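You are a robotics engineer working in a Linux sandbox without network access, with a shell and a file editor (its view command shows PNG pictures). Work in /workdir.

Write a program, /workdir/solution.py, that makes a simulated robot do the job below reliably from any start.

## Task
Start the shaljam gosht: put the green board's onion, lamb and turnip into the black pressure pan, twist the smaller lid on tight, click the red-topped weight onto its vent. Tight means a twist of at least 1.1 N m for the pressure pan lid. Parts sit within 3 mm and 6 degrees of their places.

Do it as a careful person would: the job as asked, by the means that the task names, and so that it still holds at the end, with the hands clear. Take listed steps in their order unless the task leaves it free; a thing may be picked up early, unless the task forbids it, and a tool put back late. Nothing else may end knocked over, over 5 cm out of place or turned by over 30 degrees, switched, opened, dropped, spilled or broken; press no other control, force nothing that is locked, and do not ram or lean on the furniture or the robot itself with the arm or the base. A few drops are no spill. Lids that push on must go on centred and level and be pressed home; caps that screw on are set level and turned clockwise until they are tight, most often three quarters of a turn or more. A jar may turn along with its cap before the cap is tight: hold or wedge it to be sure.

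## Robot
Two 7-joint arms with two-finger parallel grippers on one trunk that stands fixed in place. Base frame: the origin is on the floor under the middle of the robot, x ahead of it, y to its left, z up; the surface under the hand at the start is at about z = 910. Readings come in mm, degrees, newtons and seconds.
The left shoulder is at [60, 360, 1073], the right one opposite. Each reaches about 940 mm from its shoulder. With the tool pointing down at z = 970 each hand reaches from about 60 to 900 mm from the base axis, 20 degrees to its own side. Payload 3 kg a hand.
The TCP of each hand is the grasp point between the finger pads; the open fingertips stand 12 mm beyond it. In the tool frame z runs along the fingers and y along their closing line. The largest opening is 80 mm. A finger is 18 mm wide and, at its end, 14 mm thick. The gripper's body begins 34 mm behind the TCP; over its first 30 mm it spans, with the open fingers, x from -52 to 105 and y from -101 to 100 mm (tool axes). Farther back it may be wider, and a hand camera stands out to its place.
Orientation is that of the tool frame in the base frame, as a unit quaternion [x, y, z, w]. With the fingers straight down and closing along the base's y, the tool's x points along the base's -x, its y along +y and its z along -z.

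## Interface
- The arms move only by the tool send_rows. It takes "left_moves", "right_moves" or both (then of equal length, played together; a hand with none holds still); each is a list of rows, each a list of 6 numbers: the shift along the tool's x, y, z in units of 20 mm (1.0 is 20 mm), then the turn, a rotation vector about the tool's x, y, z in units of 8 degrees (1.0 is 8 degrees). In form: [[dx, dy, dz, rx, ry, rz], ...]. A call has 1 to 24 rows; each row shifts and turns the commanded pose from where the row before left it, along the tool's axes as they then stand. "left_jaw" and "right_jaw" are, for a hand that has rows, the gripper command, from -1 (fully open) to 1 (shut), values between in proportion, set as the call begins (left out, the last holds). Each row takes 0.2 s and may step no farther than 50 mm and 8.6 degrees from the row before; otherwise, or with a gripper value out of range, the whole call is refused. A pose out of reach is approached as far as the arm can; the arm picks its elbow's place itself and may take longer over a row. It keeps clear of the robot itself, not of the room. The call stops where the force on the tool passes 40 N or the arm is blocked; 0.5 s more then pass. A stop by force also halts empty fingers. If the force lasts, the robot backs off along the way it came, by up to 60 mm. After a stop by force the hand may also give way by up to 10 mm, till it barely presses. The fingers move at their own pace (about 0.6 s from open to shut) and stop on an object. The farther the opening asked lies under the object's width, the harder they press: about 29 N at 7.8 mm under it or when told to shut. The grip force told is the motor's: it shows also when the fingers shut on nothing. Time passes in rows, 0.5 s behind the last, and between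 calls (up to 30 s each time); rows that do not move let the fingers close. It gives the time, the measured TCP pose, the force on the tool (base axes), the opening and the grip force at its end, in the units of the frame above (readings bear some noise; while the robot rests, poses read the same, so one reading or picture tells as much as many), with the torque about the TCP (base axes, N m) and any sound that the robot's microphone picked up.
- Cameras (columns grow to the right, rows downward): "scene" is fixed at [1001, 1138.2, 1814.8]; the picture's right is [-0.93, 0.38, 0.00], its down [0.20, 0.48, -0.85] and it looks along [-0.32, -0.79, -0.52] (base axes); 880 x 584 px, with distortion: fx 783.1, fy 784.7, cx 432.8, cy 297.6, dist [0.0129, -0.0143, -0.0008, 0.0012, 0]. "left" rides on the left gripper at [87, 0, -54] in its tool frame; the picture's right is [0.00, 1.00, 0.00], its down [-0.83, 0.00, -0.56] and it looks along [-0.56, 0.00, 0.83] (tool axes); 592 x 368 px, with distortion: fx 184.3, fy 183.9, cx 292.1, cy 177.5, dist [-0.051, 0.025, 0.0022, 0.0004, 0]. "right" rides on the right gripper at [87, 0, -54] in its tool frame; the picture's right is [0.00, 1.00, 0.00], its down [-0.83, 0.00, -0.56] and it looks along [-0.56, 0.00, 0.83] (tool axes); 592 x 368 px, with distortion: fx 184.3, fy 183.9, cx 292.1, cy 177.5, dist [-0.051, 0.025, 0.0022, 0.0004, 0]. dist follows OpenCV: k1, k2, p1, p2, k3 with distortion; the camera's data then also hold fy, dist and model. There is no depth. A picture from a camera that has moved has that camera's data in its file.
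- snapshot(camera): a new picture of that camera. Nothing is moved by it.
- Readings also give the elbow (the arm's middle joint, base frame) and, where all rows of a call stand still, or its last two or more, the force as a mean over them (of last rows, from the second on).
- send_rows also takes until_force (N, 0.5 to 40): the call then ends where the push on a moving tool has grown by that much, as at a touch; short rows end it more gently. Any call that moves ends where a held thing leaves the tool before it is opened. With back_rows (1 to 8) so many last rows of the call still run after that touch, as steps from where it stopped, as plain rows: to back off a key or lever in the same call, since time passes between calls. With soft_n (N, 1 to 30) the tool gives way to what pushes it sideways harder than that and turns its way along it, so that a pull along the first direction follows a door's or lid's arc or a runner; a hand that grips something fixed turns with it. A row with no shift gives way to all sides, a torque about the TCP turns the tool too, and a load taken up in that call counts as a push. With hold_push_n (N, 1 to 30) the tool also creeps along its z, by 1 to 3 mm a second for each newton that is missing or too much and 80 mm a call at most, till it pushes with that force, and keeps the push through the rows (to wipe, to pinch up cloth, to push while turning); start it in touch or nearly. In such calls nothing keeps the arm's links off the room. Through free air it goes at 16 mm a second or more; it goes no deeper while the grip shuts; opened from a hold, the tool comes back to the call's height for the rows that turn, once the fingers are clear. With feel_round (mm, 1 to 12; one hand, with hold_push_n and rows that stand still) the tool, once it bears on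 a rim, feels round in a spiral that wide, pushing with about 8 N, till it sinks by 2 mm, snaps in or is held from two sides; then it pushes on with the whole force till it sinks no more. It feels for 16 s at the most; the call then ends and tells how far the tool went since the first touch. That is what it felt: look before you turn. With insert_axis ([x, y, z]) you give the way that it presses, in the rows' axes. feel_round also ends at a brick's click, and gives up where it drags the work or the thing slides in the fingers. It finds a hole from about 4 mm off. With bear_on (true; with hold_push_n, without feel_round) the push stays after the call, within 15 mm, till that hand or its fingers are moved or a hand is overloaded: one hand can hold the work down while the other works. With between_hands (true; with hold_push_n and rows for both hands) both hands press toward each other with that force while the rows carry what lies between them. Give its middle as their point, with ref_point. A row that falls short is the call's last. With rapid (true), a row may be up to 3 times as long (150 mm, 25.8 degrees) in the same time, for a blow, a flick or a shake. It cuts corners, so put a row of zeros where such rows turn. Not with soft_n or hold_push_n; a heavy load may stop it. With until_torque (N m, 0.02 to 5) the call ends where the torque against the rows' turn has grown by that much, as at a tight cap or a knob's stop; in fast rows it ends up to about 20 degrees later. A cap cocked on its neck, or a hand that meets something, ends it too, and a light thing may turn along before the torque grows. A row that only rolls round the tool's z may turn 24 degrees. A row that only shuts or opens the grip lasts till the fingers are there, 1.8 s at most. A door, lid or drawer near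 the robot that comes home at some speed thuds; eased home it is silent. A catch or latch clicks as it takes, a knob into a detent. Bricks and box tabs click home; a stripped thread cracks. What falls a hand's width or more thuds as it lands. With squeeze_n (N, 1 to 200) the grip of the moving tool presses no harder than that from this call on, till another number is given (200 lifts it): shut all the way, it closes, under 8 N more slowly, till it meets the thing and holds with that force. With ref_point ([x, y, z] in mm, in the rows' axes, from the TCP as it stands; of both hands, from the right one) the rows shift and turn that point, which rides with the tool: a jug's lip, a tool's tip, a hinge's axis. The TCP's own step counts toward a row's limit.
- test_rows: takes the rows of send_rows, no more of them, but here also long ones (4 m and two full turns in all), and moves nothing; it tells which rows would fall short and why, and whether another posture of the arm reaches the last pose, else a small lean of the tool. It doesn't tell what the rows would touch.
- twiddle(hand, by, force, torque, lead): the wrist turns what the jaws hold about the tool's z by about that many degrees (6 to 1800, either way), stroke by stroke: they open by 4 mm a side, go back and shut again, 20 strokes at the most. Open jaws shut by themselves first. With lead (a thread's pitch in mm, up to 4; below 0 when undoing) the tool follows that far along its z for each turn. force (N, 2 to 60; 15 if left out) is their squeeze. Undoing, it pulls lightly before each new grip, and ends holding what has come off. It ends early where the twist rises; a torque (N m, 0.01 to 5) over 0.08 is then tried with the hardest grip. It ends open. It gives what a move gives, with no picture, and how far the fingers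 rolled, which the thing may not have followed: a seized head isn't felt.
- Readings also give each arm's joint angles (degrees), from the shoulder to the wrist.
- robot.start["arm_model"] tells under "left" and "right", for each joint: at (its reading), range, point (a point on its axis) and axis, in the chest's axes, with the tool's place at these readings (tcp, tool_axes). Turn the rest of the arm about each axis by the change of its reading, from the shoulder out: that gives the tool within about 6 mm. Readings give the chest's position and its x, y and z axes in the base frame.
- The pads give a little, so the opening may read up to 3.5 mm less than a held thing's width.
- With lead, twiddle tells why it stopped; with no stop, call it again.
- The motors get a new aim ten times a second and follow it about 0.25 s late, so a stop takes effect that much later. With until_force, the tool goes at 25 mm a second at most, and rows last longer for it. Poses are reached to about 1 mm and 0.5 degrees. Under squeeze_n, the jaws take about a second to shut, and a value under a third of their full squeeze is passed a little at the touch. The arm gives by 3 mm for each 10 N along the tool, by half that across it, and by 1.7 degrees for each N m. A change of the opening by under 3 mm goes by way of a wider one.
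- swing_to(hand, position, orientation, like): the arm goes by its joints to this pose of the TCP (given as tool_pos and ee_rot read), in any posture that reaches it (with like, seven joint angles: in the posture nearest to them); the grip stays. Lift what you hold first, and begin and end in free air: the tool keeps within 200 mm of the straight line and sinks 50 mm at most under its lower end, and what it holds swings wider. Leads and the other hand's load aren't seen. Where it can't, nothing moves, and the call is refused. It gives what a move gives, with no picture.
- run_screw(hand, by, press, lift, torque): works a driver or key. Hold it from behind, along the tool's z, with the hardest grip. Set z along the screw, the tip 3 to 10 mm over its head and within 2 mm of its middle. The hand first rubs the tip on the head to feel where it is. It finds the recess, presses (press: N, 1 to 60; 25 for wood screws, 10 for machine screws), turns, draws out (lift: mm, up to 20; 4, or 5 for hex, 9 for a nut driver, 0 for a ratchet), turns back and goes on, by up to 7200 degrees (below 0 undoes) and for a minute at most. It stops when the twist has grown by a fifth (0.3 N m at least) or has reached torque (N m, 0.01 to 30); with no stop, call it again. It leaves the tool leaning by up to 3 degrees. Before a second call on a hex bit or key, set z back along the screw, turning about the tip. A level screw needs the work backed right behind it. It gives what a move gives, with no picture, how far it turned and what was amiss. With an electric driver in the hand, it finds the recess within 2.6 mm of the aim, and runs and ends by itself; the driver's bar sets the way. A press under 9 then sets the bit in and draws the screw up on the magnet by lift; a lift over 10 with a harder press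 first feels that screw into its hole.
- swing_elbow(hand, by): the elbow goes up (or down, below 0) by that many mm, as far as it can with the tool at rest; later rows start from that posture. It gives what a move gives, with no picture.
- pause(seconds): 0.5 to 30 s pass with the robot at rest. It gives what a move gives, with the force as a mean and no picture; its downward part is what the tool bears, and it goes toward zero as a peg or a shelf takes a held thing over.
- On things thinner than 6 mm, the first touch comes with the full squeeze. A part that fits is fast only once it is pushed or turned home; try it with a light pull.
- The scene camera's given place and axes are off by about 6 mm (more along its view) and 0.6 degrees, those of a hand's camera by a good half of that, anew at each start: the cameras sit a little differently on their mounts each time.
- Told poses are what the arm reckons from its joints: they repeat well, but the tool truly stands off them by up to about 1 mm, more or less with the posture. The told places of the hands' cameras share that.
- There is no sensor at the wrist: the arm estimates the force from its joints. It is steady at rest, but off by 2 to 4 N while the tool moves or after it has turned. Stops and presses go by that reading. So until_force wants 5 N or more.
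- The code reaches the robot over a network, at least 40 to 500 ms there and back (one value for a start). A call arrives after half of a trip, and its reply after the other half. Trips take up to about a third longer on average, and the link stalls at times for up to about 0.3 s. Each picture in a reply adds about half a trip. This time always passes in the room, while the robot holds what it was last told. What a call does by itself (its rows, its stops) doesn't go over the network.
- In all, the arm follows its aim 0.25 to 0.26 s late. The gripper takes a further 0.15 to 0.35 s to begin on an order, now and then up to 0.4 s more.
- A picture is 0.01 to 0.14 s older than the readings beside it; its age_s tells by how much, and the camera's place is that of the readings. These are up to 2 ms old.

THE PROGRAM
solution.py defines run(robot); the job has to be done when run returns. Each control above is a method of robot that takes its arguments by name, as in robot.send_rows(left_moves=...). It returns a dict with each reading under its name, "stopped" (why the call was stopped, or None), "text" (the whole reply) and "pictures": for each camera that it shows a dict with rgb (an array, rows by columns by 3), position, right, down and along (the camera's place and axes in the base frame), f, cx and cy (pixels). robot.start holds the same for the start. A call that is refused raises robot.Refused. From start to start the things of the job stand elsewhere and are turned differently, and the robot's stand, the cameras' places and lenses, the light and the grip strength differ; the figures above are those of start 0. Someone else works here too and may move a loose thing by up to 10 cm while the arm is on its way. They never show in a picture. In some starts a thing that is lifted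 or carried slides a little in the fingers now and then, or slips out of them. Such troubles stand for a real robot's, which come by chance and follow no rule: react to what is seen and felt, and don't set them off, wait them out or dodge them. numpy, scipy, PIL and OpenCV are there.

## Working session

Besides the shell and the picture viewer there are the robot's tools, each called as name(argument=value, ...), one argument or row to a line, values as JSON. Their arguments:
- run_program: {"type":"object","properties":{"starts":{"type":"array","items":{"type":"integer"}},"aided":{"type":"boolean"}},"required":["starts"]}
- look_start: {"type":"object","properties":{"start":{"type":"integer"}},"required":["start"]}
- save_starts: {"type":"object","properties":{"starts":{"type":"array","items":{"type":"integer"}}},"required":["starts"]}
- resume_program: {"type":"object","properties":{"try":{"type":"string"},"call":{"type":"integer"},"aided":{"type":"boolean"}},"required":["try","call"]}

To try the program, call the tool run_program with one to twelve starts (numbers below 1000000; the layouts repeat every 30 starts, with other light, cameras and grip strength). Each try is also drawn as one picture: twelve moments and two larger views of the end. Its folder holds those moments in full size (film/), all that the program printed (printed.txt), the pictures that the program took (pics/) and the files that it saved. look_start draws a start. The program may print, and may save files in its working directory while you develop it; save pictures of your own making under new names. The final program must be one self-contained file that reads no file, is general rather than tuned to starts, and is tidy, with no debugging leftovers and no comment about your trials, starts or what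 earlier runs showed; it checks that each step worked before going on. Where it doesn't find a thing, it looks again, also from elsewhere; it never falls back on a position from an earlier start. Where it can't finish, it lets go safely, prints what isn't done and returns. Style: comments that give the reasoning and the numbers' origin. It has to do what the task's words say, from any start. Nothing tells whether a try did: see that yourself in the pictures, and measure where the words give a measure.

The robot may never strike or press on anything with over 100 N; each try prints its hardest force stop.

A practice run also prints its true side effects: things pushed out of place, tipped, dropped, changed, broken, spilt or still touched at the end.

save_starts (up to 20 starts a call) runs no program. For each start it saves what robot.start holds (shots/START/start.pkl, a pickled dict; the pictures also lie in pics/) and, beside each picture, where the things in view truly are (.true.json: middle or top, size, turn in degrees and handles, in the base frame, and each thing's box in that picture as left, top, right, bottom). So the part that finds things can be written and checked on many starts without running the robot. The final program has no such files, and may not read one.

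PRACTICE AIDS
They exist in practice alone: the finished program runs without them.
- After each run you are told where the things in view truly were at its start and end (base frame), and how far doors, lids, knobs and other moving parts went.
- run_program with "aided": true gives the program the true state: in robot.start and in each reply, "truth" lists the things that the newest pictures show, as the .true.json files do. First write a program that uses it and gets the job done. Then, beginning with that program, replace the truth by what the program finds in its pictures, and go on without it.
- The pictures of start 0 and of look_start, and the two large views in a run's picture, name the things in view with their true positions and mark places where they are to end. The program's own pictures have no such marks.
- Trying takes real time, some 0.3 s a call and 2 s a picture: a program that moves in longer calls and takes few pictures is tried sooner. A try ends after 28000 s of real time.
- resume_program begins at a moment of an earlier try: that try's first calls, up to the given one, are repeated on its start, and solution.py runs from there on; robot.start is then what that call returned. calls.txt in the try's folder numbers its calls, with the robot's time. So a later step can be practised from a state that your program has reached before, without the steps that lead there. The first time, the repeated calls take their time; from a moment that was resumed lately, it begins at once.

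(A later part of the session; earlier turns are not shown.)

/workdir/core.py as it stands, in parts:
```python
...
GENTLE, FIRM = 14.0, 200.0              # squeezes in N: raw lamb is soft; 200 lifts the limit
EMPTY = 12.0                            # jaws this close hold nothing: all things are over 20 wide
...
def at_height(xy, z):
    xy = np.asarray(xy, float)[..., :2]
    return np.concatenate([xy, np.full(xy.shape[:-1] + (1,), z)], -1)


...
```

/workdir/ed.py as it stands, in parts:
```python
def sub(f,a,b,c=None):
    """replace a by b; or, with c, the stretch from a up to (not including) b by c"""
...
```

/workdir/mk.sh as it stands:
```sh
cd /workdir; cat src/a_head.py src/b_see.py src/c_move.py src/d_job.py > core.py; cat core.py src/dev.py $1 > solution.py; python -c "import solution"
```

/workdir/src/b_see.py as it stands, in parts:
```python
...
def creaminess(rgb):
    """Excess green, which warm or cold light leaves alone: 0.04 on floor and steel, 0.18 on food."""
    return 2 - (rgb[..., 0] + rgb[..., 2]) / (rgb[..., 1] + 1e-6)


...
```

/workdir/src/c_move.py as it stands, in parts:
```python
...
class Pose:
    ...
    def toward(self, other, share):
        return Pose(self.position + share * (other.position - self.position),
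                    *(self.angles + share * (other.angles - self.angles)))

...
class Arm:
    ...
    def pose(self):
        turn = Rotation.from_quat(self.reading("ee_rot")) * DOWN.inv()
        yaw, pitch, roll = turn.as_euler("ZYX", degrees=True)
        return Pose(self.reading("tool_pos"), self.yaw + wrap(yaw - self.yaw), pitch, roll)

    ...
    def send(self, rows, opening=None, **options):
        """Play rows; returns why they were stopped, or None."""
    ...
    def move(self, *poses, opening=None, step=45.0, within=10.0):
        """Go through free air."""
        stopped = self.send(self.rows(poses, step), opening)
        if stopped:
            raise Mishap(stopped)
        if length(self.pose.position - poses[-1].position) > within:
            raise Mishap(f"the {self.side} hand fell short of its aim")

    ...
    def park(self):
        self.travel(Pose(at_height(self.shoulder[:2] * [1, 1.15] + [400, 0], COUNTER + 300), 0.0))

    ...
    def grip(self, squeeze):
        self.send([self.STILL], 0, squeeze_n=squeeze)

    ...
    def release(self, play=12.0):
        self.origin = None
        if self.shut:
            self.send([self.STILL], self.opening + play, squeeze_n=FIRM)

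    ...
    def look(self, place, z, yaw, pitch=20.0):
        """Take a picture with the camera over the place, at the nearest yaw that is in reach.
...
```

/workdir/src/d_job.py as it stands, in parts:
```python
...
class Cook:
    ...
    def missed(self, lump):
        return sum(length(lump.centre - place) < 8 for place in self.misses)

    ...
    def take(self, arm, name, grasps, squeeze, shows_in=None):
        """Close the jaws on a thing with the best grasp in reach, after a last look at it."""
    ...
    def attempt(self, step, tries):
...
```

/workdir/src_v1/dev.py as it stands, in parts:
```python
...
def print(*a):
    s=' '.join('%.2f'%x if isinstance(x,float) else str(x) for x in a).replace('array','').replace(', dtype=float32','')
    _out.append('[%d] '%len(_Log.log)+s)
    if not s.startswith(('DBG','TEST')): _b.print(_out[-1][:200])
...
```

```bash
cd /workdir && sed -n 1,330p src/d_job.py
```

```text
# ---------------------------------------------------------------- the job

class Cook:
    def __init__(self, robot):
        self.link = Link(robot)
        # The left hand carries pieces over the open pan, the right one the weight over the bar.
        self.left = Arm(self.link, "left", PAN_TOP + 40)
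        self.right = Arm(self.link, "right", LID_SEAT + LID_TOP + 52)
        self.board = self.pan = self.ear = self.lid = self.vent = self.weight = None
        self.bystanders, self.pieces = [], []
        self.onion_limit = None
        self.surveys = self.wanted = self.delivered = 0
        self.misses = []    # places at which a close look showed no piece
        self.tried = []     # grasps that have been begun

    # ------------------------------------------------------------ looking round

    def tall(self):
        ears = Block(self.pan, EAR_TOP, half=(EAR_REACH, EAR_WIDTH / 2), yaw=self.ear,
                     foot=EAR_TOP - 14)
        return [Block(self.pan, PAN_TOP, PAN_RADIUS), ears, *self.bystanders]

    def overview(self):
        """Find the big things from high up, from further places if one of them is missing."""
        for x, y in ((480, 230), (600, 130), (400, 330)):
            views = [self.left.look(np.array([x, y]), COUNTER + 450, 0, 13),
                     self.right.look(np.array([x, y - 460]), COUNTER + 450, 0, 13)]
            board = find_board(views[:1])
            # Each view is searched by itself: before calibration the two disagree by up to 20 mm.
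            (pan, pan_score), (lid, lid_score) = (
                max((find_ring([view], ring) for view in views), key=lambda found: found[1])
                for ring in (PAN_RIM, LID_ON_COUNTER))
            print("DBG overview", board and board.centre, pan, pan_score, lid, lid_score)
            if board and pan_score > 0.35 and lid_score > 0.5:
                self.board, self.pan, self.lid = board, pan, lid
                return views
        raise Mishap("the board, the pan and the lid were not all found")

    def circle(self, arm, distant, centre, stations, stone):
        """Views from all sides of a place; the first such round also calibrates the camera.

        stations are (x, y, height, yaw, pitch) of the camera and stone is the stretch of counter
        that they share, both from the centre. Later rounds are shifted, so that the glare moves.
        """
        if self.surveys > 1:
            centre = centre + 25 * unit(130 * self.surveys)
        views = [arm.look(centre + [x, y], COUNTER + height, yaw, pitch)
                 for x, y, height, yaw, pitch in stations]
        if arm.mount is None:
            arm.mount = calibrate(views, grid(centre + stone[0], centre + stone[1], 1.25))
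            print("DBG mount", arm.mount)
        if arm.mount is None:
            raise Mishap(f"the {arm.side} camera could not be calibrated")
        distant.remount(arm.mount)
        return views + [distant]

    def survey(self):
        """Find everything anew."""
        self.surveys += 1
        distant = self.overview()
        right = self.circle(self.right, distant[1], (self.pan + self.lid) / 2,
                            [(-60, 200, 320, -60, 10), (-170, 40, 290, 0, 0), (20, 0, 210, 0, 20),
                             (0, -200, 260, 90, 0), (110, 30, 290, 175, 0)],
                            ([-180, -330], [130, 300]))
        self.right.park()
        left = self.circle(self.left, distant[0], self.board.centre,
                           [(0, -150, 270, 85, 0), (-150, -30, 270, 0, 0), (-40, -150, 300, 0, 20),
                            (0, 130, 270, -90, 0), (130, -30, 270, -175, 0)],
                           ([-170, -300], [300, 170]))
        views = right + left
        self.board = find_board(left) or self.board
        self.pan = fit_ring(views[0], PAN_RIM, find_ring(views, PAN_RIM)[0])[0]
        self.ear = find_ears(views, self.pan)
        self.bystanders = []
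        for ring, top in BYSTANDERS:
            centre, score = find_ring(views, ring)
            print("DBG bystander", centre, score)
            if score > 0.42:
                self.bystanders.append(Block(centre, top, ring.radius + 3))
        self.sort_lumps(views)

    def sort_lumps(self, views):
        """Tell the weight from the food, which is on the board or has tumbled off it."""
        tall = self.tall() + [Block(self.lid, COUNTER + LID_DOME, LID_RADIUS + 8)]
        lumps = [lump for colour in (is_pale, is_red) for lump in find_lumps(views, tall, colour)
                 if self.board.gap(lump.centre) < 150 or length(lump.centre - self.pan) < 320]
        print("DBG lumps", [(lump.centre.round(), lump.area, lump.rgb.round(2)) for lump in lumps if lump.area > 150])
        self.weight = choose_cap(lump for lump in lumps if self.board.gap(lump.centre) > 0)
        # A piece covers 550 mm2 or more, of which half may be lost in shade.
        self.pieces = [lump for lump in lumps if lump is not self.weight and 270 < lump.area < 3000
                       and (lump.red or creaminess(lump.rgb) > 0.1) and self.missed(lump) < 2]

    def missed(self, lump):
        return sum(length(lump.centre - place) < 8 for place in self.misses)

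    def find_pan(self, arm):
        for view, self.pan in arm.views_over(PAN_RIM, self.pan, arm.yaw):
            self.ear = find_ears([view], self.pan)
            return
        raise Mishap("the pan was not found")

    def find_lid(self, ring, place):
        """A view of the level lid from above, its middle and its vent's bearing; or None."""
        for view, centre in self.right.views_over(ring, place, 90):
            vent = find_vent_bearing(view, centre, ring.z - LID_EDGE)
            print("DBG vent", vent)
            if vent is not None:
                return view, centre, vent
        return None

    # ------------------------------------------------------------ taking things

    def take(self, arm, name, grasps, squeeze, shows_in=None):
        """Close the jaws on a thing with the best grasp in reach, after a last look at it."""
        if not grasps:
            raise Mishap(f"there is no room to grasp {name}")
        # Where a grasp has been tried before, other closing lines come first.
        tried = [old.yaw for old in self.tried
                 if length(old.position[:2] - grasps[0][0].position[:2]) < 8]
        grasps.sort(key=lambda new: sum(abs(wrap(new[0].yaw - yaw, 180)) < 25 for yaw in tried))
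        for grasp, opening in grasps[:2] + grasps[2:60:3]:
            if arm.reaches(grasp.at(arm.clear), grasp):
                break
        else:
            raise Mishap(f"{name} is out of reach")
        self.tried.append(grasp)
        arm.travel(grasp.raised(48), opening=opening)
        arm.settle(grasp.raised(48))
        if shows_in and len(tried) < 2 and not shows_in(arm.snapshot()):
            raise Mishap(f"{name} no longer shows where it was")
        if arm.touch(grasp, 12):
            # A fingertip that only meets the board's edge can grip as well from 2 mm higher.
            if arm.pose.z > max(grasp.z, BOARD_TOP + 15) + 3:
                raise Mishap(f"a finger met something on its way down to {name}")
            arm.move(arm.pose.raised(2))
        arm.grip(squeeze)
        print("DBG took", name, grasp, arm.pose.position - grasp.position, opening, arm.opening)
        arm.origin = arm.pose
        arm.check_load(name)
        return arm.pose

    def come_over(self, arm, ring, plan, find_again):
        """Carry a load over the pose that plan() gives; follow the pan if it has been moved."""
        goal = plan()
        arm.travel(goal.at(arm.clear), step=30)
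        if not ring_is_at(arm.snapshot(), ring, self.pan):
            find_again()
            goal = plan()
            arm.travel(goal.at(arm.clear), step=30)
        return goal

    # ------------------------------------------------------------ the food

    def fill_pan(self):
        """Move pieces until a fresh survey finds none left outside the pan."""
        for _ in range(6):
            self.survey()
            if not self.pieces and self.delivered < max(self.wanted, 1):
                self.survey()
            if not self.pieces:
                break
            self.wanted = self.wanted or len(self.pieces)
            pale = [piece.whiteness for piece in self.pieces if not piece.red]
            if self.onion_limit is None and pale:
                self.onion_limit = (min(pale) + max(pale)) / 2  # onion is yellower than turnip
            self.pieces.sort(key=lambda p: 1 if p.red else 2 * (p.whiteness > self.onion_limit))
            while self.pieces:
                self.pick_piece(self.pieces.pop(0))
                self.drop_piece()
        else:
            raise Failed("pieces keep turning up outside the pan")
        if not self.delivered:
            raise Failed("no food was found")
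        if self.delivered < self.wanted:
            print(f"Only {self.delivered} of {self.wanted} pieces were let go in the pan. "
                  "The rest is not on the counter: it fell into the pan or out of sight.")

    def pick_piece(self, lump):
        arm = self.left
        view = arm.look(lump.centre, COUNTER + 210 + 40 * self.missed(lump), arm.yaw / 2, 15)
        piece = outline(view, lump)
        if piece is None or piece.area < 400:
            self.misses.append(lump.centre)
            raise Mishap("a piece is not where it was seen")
        piece, *neighbour = piece.split()
        self.pieces[:0] = neighbour
        print("DBG piece", piece.centre, piece.area, lump.area)
        low = [other.block for other in self.pieces + [self.weight] if other] + [self.board]
        heights = [BOARD_TOP + 3]
        if self.board.gap(piece.centre) > -3:
            heights.insert(0, COUNTER + 4)
        grasps = plan_grasps(arm, piece.centre, piece.width, heights, low, self.tall())
        grasp = self.take(arm, "the piece", grasps, GENTLE, piece.shows_in)

        # Leave the counter's edge before rising far, and go to the pan over the board.
        lifted = grasp.at(BOARD_TOP + 50)
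        inward = self.board.centre - piece.centre
        onward = grasp.at(arm.clear).shifted(at_height(inward * min(1, 70 / length(inward)), 0))
        if min(lifted.toward(onward, share).clearance(HAND, self.tall())
               for share in np.linspace(0, 1, 8)) < 10:
            lifted = grasp.at(arm.clear)
        arm.move(lifted, onward)

    def drop_piece(self):
        """Let the piece go low in the pan, each at a place of its own so that no heap grows."""
        arm, number = self.left, self.delivered % 12
        slot = 48 * unit(40 * number) if number < 9 else 14 * unit(120 * number)
        goal = self.come_over(arm, PAN_RIM, lambda: plan_drop(arm, self.pan, self.pan + slot),
                              lambda: self.find_pan(arm))
        arm.check_load("the piece")
        arm.move(goal.raised(30))
        if arm.touch(goal, 8):
            arm.move(arm.pose.raised(4))
        arm.release()
        self.delivered += 1

    # ------------------------------------------------------------ the lid

    def close_pan(self):
        arm = self.right
        found = self.find_lid(LID_ON_COUNTER, self.lid)
        if found is None:
            self.lay_lid_flat()
            raise Mishap("the lid did not lie flat on the counter")
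        _, self.lid, vent = found
        with self.pan_held():
            self.find_pan(arm)  # the grip may have drawn it aside
            # The lid goes on with its bar square to the ears. From this yaw the whole twist is one
            # stroke, in which the camera keeps to the side away from the left hand.
            seat = Pose(at_height(self.pan, LID_SEAT + LID_GRIP), self.ear + 90)
            grasp = Pose(at_height(self.lid, COUNTER + LID_GRIP), (vent + 100) % 180 - 10)
            self.take(arm, "the lid", [(grasp, 50)], FIRM,
                      lambda view: ring_is_at(view, LID_ON_COUNTER, self.lid))
            self.seat_lid(seat)
            self.twist_lid()
            arm.release(35)
            arm.move(arm.pose.at(arm.clear), step=20)

    def lay_lid_flat(self):
        """Find a lid that has fallen askew on or by the pan and lay it back on its free spot."""
        arm, ends = self.right, np.array([self.pan, self.lid])
        views = [arm.look(ends.mean(0) + aside, COUNTER + 400, 0)
                 for aside in ((0, -100), (-100, 0), (0, 100))]
        found = find_leaning_lid(views, ends.min(0) - 60, ends.max(0) + 60)
        if found is None:
            self.overview()
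            raise Mishap("the lid was not found")
        grasp = Pose(found[:3], *found[3:])
        arm.travel(grasp.backed(90), opening=60)
        arm.touch(grasp.backed(-10), 6)     # the dome tells the depth better than the pictures
        arm.move(arm.pose.backed(2))
        arm.grip(FIRM)
        arm.check_load("the lid")
        arm.origin = Pose(at_height(self.lid, COUNTER + LID_GRIP), grasp.yaw)
        arm.move(arm.pose.at(arm.clear + 40), step=15)
        arm.put_back()

    @contextlib.contextmanager
    def pan_held(self):
        """Hold the left ear, or the pan would turn with the lid.

        The hand leans 45 degrees outward to leave room for the lid and the right hand.
        """
        arm = self.left

        def grasp():
            ear = self.pan + (EAR_REACH - 10) * unit(self.ear)
            return Pose(at_height(ear, EAR_TOP - 4), self.ear - 180, -45)

        arm.travel(grasp().backed(95), opening=80)
        self.find_pan(self.right)
        arm.settle(grasp().backed(95))
        try:
            if arm.touch(grasp(), 12):
                raise Mishap("a finger met something on its way to the pan's ear")
            arm.grip(FIRM)
            if abs(arm.opening - EAR_WIDTH) > 5:
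                raise Mishap("the jaws did not close on the pan's ear")
            yield
        finally:
            arm.release(80)
            arm.move(arm.pose.backed(70), step=20)

    def seat_lid(self, seat):
        """Set the lid on the pan. One that rests on the rim instead stands 5 to 11 mm too high."""
        arm = self.right
        arm.travel(seat.raised(40), step=25)
        arm.settle(seat.raised(40))
        arm.check_load("the lid")
        arm.touch(seat.raised(-5), 8, step=2)
        print("DBG seat", arm.pose.position - seat.position)
        arm.check_load("the lid")
        if arm.pose.z > seat.z + 4:
            arm.press(10, feel_round=6)
            print("DBG felt", arm.pose.position - seat.position)
        if abs(arm.pose.z - seat.z) > 4:
            self.lift_lid()
            raise Mishap("the lid did not come to its seat's height")

    def lift_lid(self):
        """Take a lid that sits badly off again; 25 N is well over its weight."""
        if self.right.touch(self.right.pose.raised(30), 25):
            self.right.check_load("the lid")
            self.right.release(35)
            raise Failed("the lid is jammed on the pan")

    def twist_lid(self):
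        """Turn the lid clockwise until it resists with clearly more than the twist asked for.

        The arm only estimates the torque, to within about 0.3 N m and best at rest. So the last
        part goes in steps of 4 degrees, to 0.6 N m over the mark or till the bar pries the jaws
        to twice its width. The lugs take up within a quarter turn.
        """
        arm, start, most = self.right, self.right.pose, 0.0
        arm.send([[0, 0, 0, 0, 0, 0.5]] * 14, hold_push_n=8, until_torque=1.0)
        for _ in range(24):
            arm.send([[0, 0, 0, 0, 0, 0.25]] * 2 + [arm.STILL] * 2)
            most = max(most, arm.reading("torque")[2])
            print("DBG twist", round(start.yaw - arm.pose.yaw), arm.reading("torque")[2], arm.opening, arm.reading("force"))
            if most > TIGHT + 0.6 or arm.opening > 2 * BAR_WIDTH:
                break
        if start.yaw - arm.pose.yaw < 60:
            arm.move(start)
            self.lift_lid()
            raise Mishap("the lid resisted before its lugs could have taken")
        arm.send([[0, 0, 0, 0, 0, -0.25]] * 3)  # let the arms unbend before the jaws open
        arm.origin = None
        if most < TIGHT + 0.3:
            raise Failed(f"the lid took a twist of only {most:.1f} N m")
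```

```bash
cd /workdir && sed -n 331,800p src/d_job.py; cat src/dev.py
```

```text
    # ------------------------------------------------------------ the weight

    def fit_weight(self):
        if self.check_vent():
            return
        arm = self.right
        tall = self.tall() + [Block(self.pan, LID_SEAT + 20, LID_RADIUS)]
        view, cap = self.find_weight(tall)
        # From above the cap is 22 wide; on its side 11, or 17 with its image in the steel.
        if min(map(cap.width, range(0, 180, 10))) < 19.5:
            self.stand_weight_up(view, cap, tall)
            raise Mishap("the weight lay on its side")
        # Fingertips 11 mm over the weight's underside will stay clear of the lid's dome.
        grasps = plan_grasps(arm, cap.centre, lambda angle: WEIGHT_WIDTH, [COUNTER + 11],
                             [self.board], tall)
        grasp = self.take(arm, "the weight", grasps, FIRM, cap.shows_in)
        seat = self.come_over(arm, LID_ON_PAN, lambda: self.plan_seat(grasp), self.check_vent)
        self.click_weight(seat)
        arm.release(18)
        arm.move(arm.pose.at(arm.clear), step=15)
        if not self.check_vent():
            raise Mishap("the weight does not show on the vent")

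    def check_vent(self):
        """Find the closed pan and its vent; tells whether the weight's red cap is on it."""
        found = self.find_lid(LID_ON_PAN, self.pan)
        if found is None:
            raise Mishap("the closed pan was not found")
        view, self.pan, angle = found
        self.vent = self.pan + VENT_OFFSET * unit(angle)
        places = grid_about(self.vent, 18, 1)
        red = places[is_red(view.colours(places, VENT_SEAT + WEIGHT_HEIGHT)[0])]
        print("DBG cap on vent", len(red), len(red) and red.mean(0) - self.vent)
        return len(red) > 200 and length(red.mean(0) - self.vent) < 4

    def find_weight(self, tall):
        """A view from straight over the weight, and its cap; if it is gone, search round the pan."""
        arm = self.right
        for search in (False, True):
            if search:
                views = [arm.look(self.pan + 180 * unit(angle), COUNTER + 350, arm.yaw)
                         for angle in range(150, 360, 40)]
                self.weight = choose_cap(find_lumps(views, tall, is_red))
            if self.weight:
                view = arm.look(self.weight.centre, COUNTER + 265, 0, 15)
                cap = outline(view, self.weight)
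                if cap:
                    print("DBG cap", cap.centre, cap.area, self.weight.area, min(map(cap.width, range(0, 180, 10))))
                    return view, cap
        raise Mishap("the weight was not found")

    def stand_weight_up(self, view, cap, tall):
        """Tip a fallen weight up and set it down where the lid lay.

        So near the counter the hand can lean 45 degrees one way and 32 the other; the weight's
        heavy foot does the rest. Where there is no room to lean, the weight is only moved.
        """
        def steel(angle):   # it mirrors the ceiling, which is far bluer than the counter
            patch = grid_about(cap.centre - 19 * unit(angle), 6, 1)
            return view.colours(patch, COUNTER + WEIGHT_WIDTH)[0][..., 2].mean()

        arm = self.right
        axis = min(range(0, 180, 2), key=cap.width)
        top = max((axis, axis + 180), key=steel)
        body = at_height(cap.centre - 15 * unit(top), COUNTER + 17)
        least = arm.yaw_range(body)[0]
        poses = [Pose(body, least + (top + turn - least) % 360, pitch)
                 for turn, pitch in ((0, 45), (180, -32), (0, 0), (180, 0))]
        grasps = [(pose, 44) for pose in poses if not arm.strain(pose)
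                  and min(pose.clearance(HAND, tall), pose.clearance(BODY, [self.board])) > 4]
        if grasps:
            grasp = self.take(arm, "the weight", grasps, FIRM)
            yaw, pitch = (90, -32) if grasp.pitch > 0 else (-80, 45)    # leaning away from the pan
        else:
            grasps = plan_grasps(arm, cap.centre - 11 * unit(top),
                                 lambda angle: np.abs(unit(angle - top)) @ [WEIGHT_HEIGHT, WEIGHT_WIDTH],
                                 [COUNTER + 3], [self.board], tall)
            grasp = self.take(arm, "the weight", grasps, FIRM)
            yaw, pitch = wrap(grasp.yaw - top, 180) + 90, grasp.pitch   # with its axis along y
        arm.origin = Pose(at_height(self.lid, grasp.z), yaw, pitch)
        arm.put_back()

    def plan_seat(self, grasp):
        """The pose that puts the held weight home, turned no more than the bar and reach demand."""
        arm = self.right
        bar = Block(self.pan, LID_SEAT + LID_TOP, half=(BAR_WIDTH / 2, BAR_LENGTH / 2),
                    yaw=bearing(self.vent - self.pan))
        place = at_height(self.vent, VENT_SEAT + grasp.z - COUNTER)
        seats = [Pose(place, yaw, grasp.pitch) for yaw in np.arange(*arm.yaw_range(place), 4.0)]
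        return min(seats, key=lambda seat: arm.strain(seat.at(arm.clear)) + abs(seat.yaw - grasp.yaw) / 50
                   + max(10 - seat.clearance(HAND, [bar]), 0))

    def click_weight(self, seat):
        """Slip the weight over the vent's 16 mm pin and press until it snaps."""
        arm = self.right
        arm.settle(seat.raised(40))
        arm.check_load("the weight")
        self.link.sounds = ""
        arm.touch(seat.raised(-4), 7, step=2)
        print("DBG on vent", arm.pose.position - seat.position, self.link.sounds, seat.yaw)
        arm.check_load("the weight")
        if "snap" not in self.link.sounds and arm.pose.z > seat.z + 6:
            arm.press(10, feel_round=4)     # it stands on the pin's tip
        arm.press(10)
        print("DBG pressed", arm.pose.position - seat.position, self.link.sounds)
        if "snap" not in self.link.sounds and abs(arm.pose.z - seat.z) > 1.5:
            arm.move(arm.pose.at(arm.clear), step=5)
            raise Mishap("the weight did not snap on")

    # ------------------------------------------------------------ trying again

    def clear_hands(self):
        """Put back what is held, let go and stand aside; a hitch in one must not stop the rest."""
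        for arm in (self.right, self.left):
            for action in (arm.put_back, arm.release, arm.park):
                with contextlib.suppress(Mishap):
                    action()

    def attempt(self, step, tries):
        for _ in range(tries):
            try:
                return step()
            except Mishap as mishap:
                print(f"Looking again: {mishap}")
            finally:
                self.clear_hands()
        raise Failed(f"{tries} attempts went wrong")


def run(robot):
    cook = Cook(robot)
    steps = [("putting the food into the pan", cook.fill_pan, 12),
             ("twisting the lid tight", cook.close_pan, 6),
             ("clicking the weight on", cook.fit_weight, 8)]
    for number, (_, step, tries) in enumerate(steps):
        try:
            cook.attempt(step, tries)
        except Failed as failure:
            print(f"Stopped: {failure}. Not done: {', '.join(s[0] for s in steps[number:])}.")
            return
    print("The pan is closed tight and the weight is on its vent.")


import pickle as _pk, traceback as _tb, builtins as _b
np.set_printoptions(precision=2, suppress=True, linewidth=200, legacy='1.25')
_out=[]
def print(*a):
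    s=' '.join('%.2f'%x if isinstance(x,float) else str(x) for x in a).replace('array','').replace(', dtype=float32','')
    _out.append('[%d] '%len(_Log.log)+s)
    if not s.startswith(('DBG','TEST')): _b.print(_out[-1][:200])
class _Log:
    log=[]
    def __init__(s,r): s.r=r; s.start=r.start; s.Refused=r.Refused
    def __getattr__(s,n):
        def f(**k):
            r=getattr(s.r,n)(**k); s.log.append((n,k,r))
            if r.get('heard') or r.get('stopped'): print('DBG event',r.get('heard'),str(r.get('stopped'))[:110])
            return r
        return f
_run=run
def run(robot):
    _Log.log.clear(); _out.clear()
    L=_Log(robot)
    try: _run(L)
    except Exception: print(_tb.format_exc()[-190:]); _out.append(_tb.format_exc())
    _pk.dump((robot.start,L.log),open('log.pkl','wb')); open('dbg.txt','w').write('\n'.join(_out)+'\n')
```

```bash
cd /workdir && cat t15.py; echo ------; cat t12.py; echo -----; cat ed.py; echo ----; cat ds.py; echo; cat x_inject.py x_inject2.py; ls; ls runs 2>/dev/null | tail -30
```

```text
from ds import *
from core import *
import core, io, contextlib
names=sorted(os.path.basename(p) for a in sys.argv[1:] for p in glob.glob('runs/'+a))
for n in names:
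    try: V,T=views(n)
    except IndexError: continue
    t=open(f'runs/{n}/dbg.txt').read()
    ends=sorted({int(i) for i in re.findall(r'\[(\d+)\] DBG lumps',t)}) or [26]
    line=n[2:3]+'/'+n[-3:]
    for e in ends:
        W=[v for i,v in V.items() if i<=e][-12:]
        TT=[x for v in W for x in v.truth]
        g=lambda name:np.array([t for t in TT if name in t['name']][-1]['centre'][:2])
        c=Cook.__new__(Cook); c.pan=g('black pressure pan'); c.ear=90; c.lid=g('pressure pan lid'); c.board=Block(g('board'),919,half=(100,140))
        c.bystanders=[Block(find_ring(W,r)[0],top,r.radius+3) for r,top in BYSTANDERS]
        tall = c.tall() + [Block(c.lid, COUNTER + LID_DOME, LID_RADIUS + 8)]
        lumps = [l for l in find_lumps(W, tall, is_pale) if (c.board.gap(l.centre) < 150 or length(l.centre - c.pan) < 320) and l.area>200 and creaminess(l.rgb)>.08]
        stone=np.median([np.median(v.colours(grid_about((c.pan+c.lid)/2,60,4),910)[0][...,1]) for v in W if v.side=='right'])
        green=np.median([np.median(v.colours(grid_about(c.board.centre,60,4),919)[0][...,1]) for v in W if v.side=='left'])
        real=[l for l in lumps if min(length(l.centre-x['centre'][:2]) for x in TT if x['name'] in FOOD)<12]
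        if e==ends[0]: line+=' st %.2f gr %.2f g %.2f..%.2f cr %.2f'%(stone,green,min(l.rgb[1] for l in real),max(l.rgb[1] for l in real),min(creaminess(l.rgb) for l in real))
        line+=''.join(' | %d %s a%d g%.2f cr%.2f'%(e,(l.centre-c.board.centre).round(),l.area,l.rgb[1],creaminess(l.rgb)) for l in lumps if l not in real)
    print(line)
------
from ds import *
from core import *
import core, io, contextlib
names=sorted(os.path.basename(p) for a in sys.argv[1:] for p in glob.glob('runs/'+a))
for n in names:
    try: V,T=views(n)
    except IndexError: continue
    W=[v for i,v in V.items() if i<=26]
    c=Cook.__new__(Cook); c.misses=[]
    g=lambda name:[t for t in T if t['name']==name][-1]
    c.board=find_board([v for v in W if v.side=='left']); c.pan=fit_ring(W[2],PAN_RIM,find_ring(W,PAN_RIM)[0])[0]; c.ear=find_ears(W,c.pan); c.lid=find_ring(W,LID_ON_COUNTER)[0]
    c.bystanders=[]; sc=[]
    for ring,top in BYSTANDERS:
        centre,score=find_ring(W,ring); sc.append((tuple((centre-c.board.centre).round()),round(score,2)))
        if score>.42: c.bystanders.append(Block(centre,top,ring.radius+3))
    with contextlib.redirect_stdout(io.StringIO()): c.sort_lumps(W)
    mw=[]
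    for i,v in V.items():
        if i<=26 or v.side!='left' or abs(v.position[2]-1120)>15: continue
        l=min(c.pieces,key=lambda l:length(l.centre-v.position[:2]))
        if length(l.centre-v.position[:2])>15: continue
        o=outline(v,l)
        if o: mw.append((max(o.width(a) for a in range(0,180,10)),o.area))
    mw=np.array(mw)
    print(n,len(c.pieces),sc,'bulk',round(c.weight.area*c.weight.rgb[1]/c.weight.rgb[0]),round(min(l.area*l.rgb[1]/l.rgb[0] for l in c.pieces if l.red)),'minarea',min(l.area for l in c.pieces),mw.min(0).round(),mw.max(0).round())
-----
def sub(f,a,b,c=None):
    """replace a by b; or, with c, the stretch from a up to (not including) b by c"""
    p='/workdir/src/'+f+'.py'; s=open(p).read()
    assert s.count(a)==1,(f,a,s.count(a))
    if c is None: s=s.replace(a,b)
    else:
        i=s.index(a); j=s.index(b,i+1) if b else len(s); s=s[:i]+c+s[j:]
    open(p,'w').write(s)
----
from lg import *
import core,re,os
from core import View
FOOD=('onion wedge','lamb morsel','turnip cube')
def mounts(n):
    t=open(glob.glob(f'/workdir/runs/{n}')[0]+'/dbg.txt').read()
    m=[np.array(x.split(),float) for x in re.findall(r'DBG mount \[(.*?)\]',t)]
    return dict(right=m[0],left=m[1])
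def views(n):
    st,log=load(n); M=mounts(n)
    grey={s:np.median(st['pictures'][s]['rgb'][-6:,250:340].reshape(-1,3),0) for s in M}
    V={}
    for i in range(1,len(log)):
        if log[i][0]=='snapshot' and log[i][1]['camera']!='scene':
            s=log[i][1]['camera']; V[i]=View(pic(log[i]),grey[s],M[s]); V[i].side=s; V[i].truth=log[i][2].get('truth',[])
    T={}
    for i in range(1,27):
        for t in log[i][2].get('truth',[]): T[(t['name'],tuple(t['centre']))]=t
    return V,list(T.values())


def _run(robot):
    c=Cook(robot); c.survey(); c.left.park(); arm=c.right
    rng=np.random.default_rng(int(abs(robot.start['left_tool_pos'][0]*10+c.right.grey[0])))
    def truth(n):
        return [[t['centre'],t['tilt']] for t in robot.log[-1][2]['truth'] if t['name']==n]
    done=set()
    seat_lid=c.seat_lid
    def bad_seat(seat):
        if 'lid' in done: return seat_lid(seat)
        done.add('lid'); d=rng.uniform(15,190); at=c.pan+d*unit(bearing(c.lid-c.pan))
        arm.travel(Pose(at_height(at,1100),rng.uniform(90,180))); arm.release(30); arm.snapshot(); print('dropped lid',round(d),truth('pressure pan lid'))
        raise Mishap('inj')
    c.seat_lid=bad_seat
    come_over=c.come_over
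    def bad_over(*a):
        if 'w' in done: return come_over(*a)
        done.add('w'); p=arm.pose
        at=c.pan+rng.uniform(170,230)*unit(rng.uniform(255,285))
        arm.travel(Pose(at_height(at,1100),rng.uniform(-80,150),p.pitch+55))
        tall=c.tall()+[Block(c.pan,1050,100)]
        while arm.pose.at(950).clearance(HAND,tall)<15: arm.move(arm.pose.shifted([0,-30,0]))
        arm.move(arm.pose.at(948)); arm.release(20); arm.move(arm.pose.raised(60)); arm.snapshot(); print('dropped weight',truth('vent weight'))
        raise Mishap('inj')
    c.come_over=bad_over
    c.attempt(c.close_pan,6); print('lid done'); c.attempt(c.fit_weight,6); print('weight done')

def _run(robot):
    c=Cook(robot); c.survey(); c.left.park(); arm=c.right
    rng=np.random.default_rng(int(abs(robot.start['left_tool_pos'][0]*10+c.right.grey[0])))
    def truth(n):
        return [[t['centre'],t['tilt']] for t in robot.log[-1][2]['truth'] if t['name']==n]
    done={'lid'}
    global choose_cap
    cc=choose_cap; choose_cap=lambda L: cc(l for l in L if all(length(l.centre-p.centre)>25 for p in c.pieces))
    seat_lid=c.seat_lid
    def bad_seat(seat):
        if 'lid' in done: return seat_lid(seat)
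        done.add('lid'); d=rng.uniform(15,190); at=c.pan+d*unit(bearing(c.lid-c.pan))
        arm.travel(Pose(at_height(at,1100),rng.uniform(90,180))); arm.release(30); arm.snapshot(); print('dropped lid',round(d),truth('pressure pan lid'))
        raise Mishap('inj')
    c.seat_lid=bad_seat
    come_over=c.come_over
    def bad_over(*a):
        if 'w' in done: return come_over(*a)
        done.add('w'); p=arm.pose
        at=c.pan+rng.uniform(150,200)*unit(rng.uniform(235,290))
        arm.travel(Pose(at_height(at,1100),rng.uniform(-80,150),p.pitch+55))
        tall=c.tall()+[Block(c.pan,1050,100)]
        while arm.pose.at(950).clearance(HAND,tall)<15: arm.move(arm.pose.shifted([0,-30,0]))
        arm.move(arm.pose.at(948)); arm.release(20); arm.move(arm.pose.raised(60)); arm.snapshot(); print('dropped weight',truth('vent weight'))
        raise Mishap('inj')
    c.come_over=bad_over
    c.attempt(c.close_pan,6); print('lid done'); c.attempt(c.fit_weight,6); print('weight done')
base.py
cal.py
core.py
core_v1.py
ds.py
ed.py
geo.py
lg.py
mk.sh
o1.txt
o2.txt
pics
pl.py
runs
sheet.py
shots
solution.py
src
src_v1
start0
t1.py
t10.py
t11.py
t12.py
t13.py
t14.py
t15.py
t2.py
t3.py
t4.py
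t5.py
t6.py
t7.py
t8.py
t9.py
tk.py
tmp
tmp.png
tr.py
x_drop.py
x_inject.py
x_inject2.py
x_lift.py
x_survey.py
015_start150
015_start151
015_start152
015_start154
015_start155
015_start157
016_start181
016_start182
016_start185
016_start187
016_start190
016_start191
016_start202
016_start204
016_start205
016_start206
016_start207
016_start209
017_start187
018_start210
018_start211
018_start212
018_start213
018_start215
018_start220
019_start210
019_start212
019_start215
019_start217
019_start236
```

```bash
cd /workdir && python - <<'E'
from ed import sub
sub('d_job','''        # A piece covers 550 mm2 or more, of which half may be lost in shade.
        self.pieces = [lump for lump in lumps if lump is not self.weight and 270 < lump.area < 3000
                       and (lump.red or creaminess(lump.rgb) > 0.1) and self.missed(lump) < 2]
''','''        self.pieces = [lump for lump in lumps
                       if lump is not self.weight and lump.is_food and self.missed(lump) < 2]
''')
sub('b_see','''    @property
    def whiteness(self):''','''    @property
    def is_food(self):
        """A piece covers 550 mm2 or more, of which half may be lost in shade.

        The green of onion and turnip reads about 1; a sunlit stretch of counter stays under 0.5.
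        """
        creamy = self.rgb[1] > 0.65 and creaminess(self.rgb) > 0.09
        return 270 < self.area < 3000 and (self.red or creamy)

    @property
    def whiteness(self):''')
E
sed -i 's/a sunlit stretch of counter/a well-lit patch of counter/' src/b_see.py
sh mk.sh; sed -i 's/l.area>200 and creaminess(l.rgb)>.08/l.area>200 and creaminess(l.rgb)>.05/' t15.py; (timeout 560 python t15.py '015*' '016_start1*' > o1.txt 2>&1 & timeout 560 python t15.py '016_start2*' '018*' '019*' > o2.txt 2>&1; wait); cat o1.txt o2.txt
```

```text
5/150 st 0.20 gr 1.17 g 1.19..1.64 cr 0.11
5/151 st 0.18 gr 0.98 g 1.18..1.51 cr 0.13
5/152 st 0.16 gr 0.79 g 1.11..1.40 cr 0.13
5/154 st 0.18 gr 0.93 g 1.17..1.54 cr 0.17
5/155 st 0.17 gr 0.86 g 1.02..1.25 cr 0.17
5/157 st 0.19 gr 0.92 g 1.04..1.41 cr 0.17
6/181 st 0.18 gr 0.88 g 1.13..1.44 cr 0.13
6/182 st 0.18 gr 0.95 g 1.24..1.40 cr 0.11
6/185 st 0.21 gr 0.94 g 1.12..1.45 cr 0.16
6/187 st 0.17 gr 0.88 g 0.98..1.32 cr 0.16
6/190 st 0.18 gr 1.17 g 1.18..1.74 cr 0.17 | 205 [-134.  145.] a220 g1.04 cr0.09 | 205 [-118.   61.] a240 g0.39 cr0.16 | 205 [-79. 142.] a264 g0.44 cr0.15 | 205 [-42. 142.] a336 g0.45 cr0.09
6/191 st 0.19 gr 1.02 g 1.17..1.46 cr 0.13
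6/202 st 0.21 gr 1.00 g 1.09..1.56 cr 0.17
6/204 st 0.19 gr 0.91 g 1.10..1.34 cr 0.16
6/205 st 0.20 gr 0.93 g 1.19..1.44 cr 0.14
6/206 st 0.17 gr 0.96 g 1.14..1.36 cr 0.19
6/207 st 0.19 gr 1.01 g 1.33..1.59 cr 0.19
6/209 st 0.18 gr 0.75 g 1.04..1.36 cr 0.11
8/210 st 0.17 gr 1.00 g 1.03..1.45 cr 0.14
8/211 st 0.15 gr 0.81 g 0.97..1.27 cr 0.12
8/212 st 0.26 gr 0.85 g 1.16..1.46 cr 0.12 | 26 [-116. -511.] a576 g0.49 cr0.15
8/213 st 0.21 gr 0.85 g 1.11..1.48 cr 0.15
8/215 st 0.18 gr 0.98 g 1.06..1.47 cr 0.16
8/220 st 0.19 gr 0.82 g 1.02..1.32 cr 0.16
9/210 st 0.17 gr 1.00 g 1.03..1.44 cr 0.14
9/212 st 0.26 gr 0.85 g 1.16..1.46 cr 0.12 | 26 [-117. -512.] a676 g0.49 cr0.16
9/215 st 0.18 gr 0.98 g 1.07..1.48 cr 0.16
9/217 st 0.25 gr 0.80 g 1.04..1.32 cr 0.15
9/236 st 0.27 gr 0.92 g 1.17..1.41 cr 0.13 | 26 [-125. -492.] a440 g0.43 cr0.11
```

```bash
cd /workdir && python - <<'E'
from ed import sub
sub('d_job','''        grasp = self.take(arm, "the piece", grasps, GENTLE, piece.shows_in)
''','''        try:
            grasp = self.take(arm, "the piece", grasps, GENTLE, piece.shows_in)
        finally:
            if arm.opening < EMPTY:
                self.misses.append(lump.centre)
''')
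sub('d_job','# places at which a close look showed no piece','# places at which a close look or the jaws found no piece')
sub('d_job','''                  "The rest is not on the counter: it fell into the pan or out of sight.")''','''                  "No more can be found on the counter.")''')
E
cat > x_food.py <<'E'

def _run(robot):
    c=Cook(robot); arm=c.left
    rng=np.random.default_rng(int(abs(robot.start['left_tool_pos'][0]*10+c.right.grey[0])))
    drop=c.drop_piece; n=[0]; bad=set(rng.choice(12,3,replace=False)+1)
    def bad_drop():
        n[0]+=1
        if n[0] in bad:
            p=arm.pose; goal=replace(p,position=at_height(c.pan,arm.clear))
            arm.move(p.toward(goal,rng.uniform(0.0,0.8))); arm.release(20); arm.send([arm.STILL]*3); print('dropped piece',n[0],(arm.pose.position[:2]-c.pan).round()); arm.grip(GENTLE)
        return drop()
    c.drop_piece=bad_drop
    c.attempt(c.fill_pan,12); print('food done',c.delivered,c.wanted)
    arm.look(c.pan,1200,0); 
    arm.park()
E
sh mk.sh x_food.py
```

```text
(no output)
```

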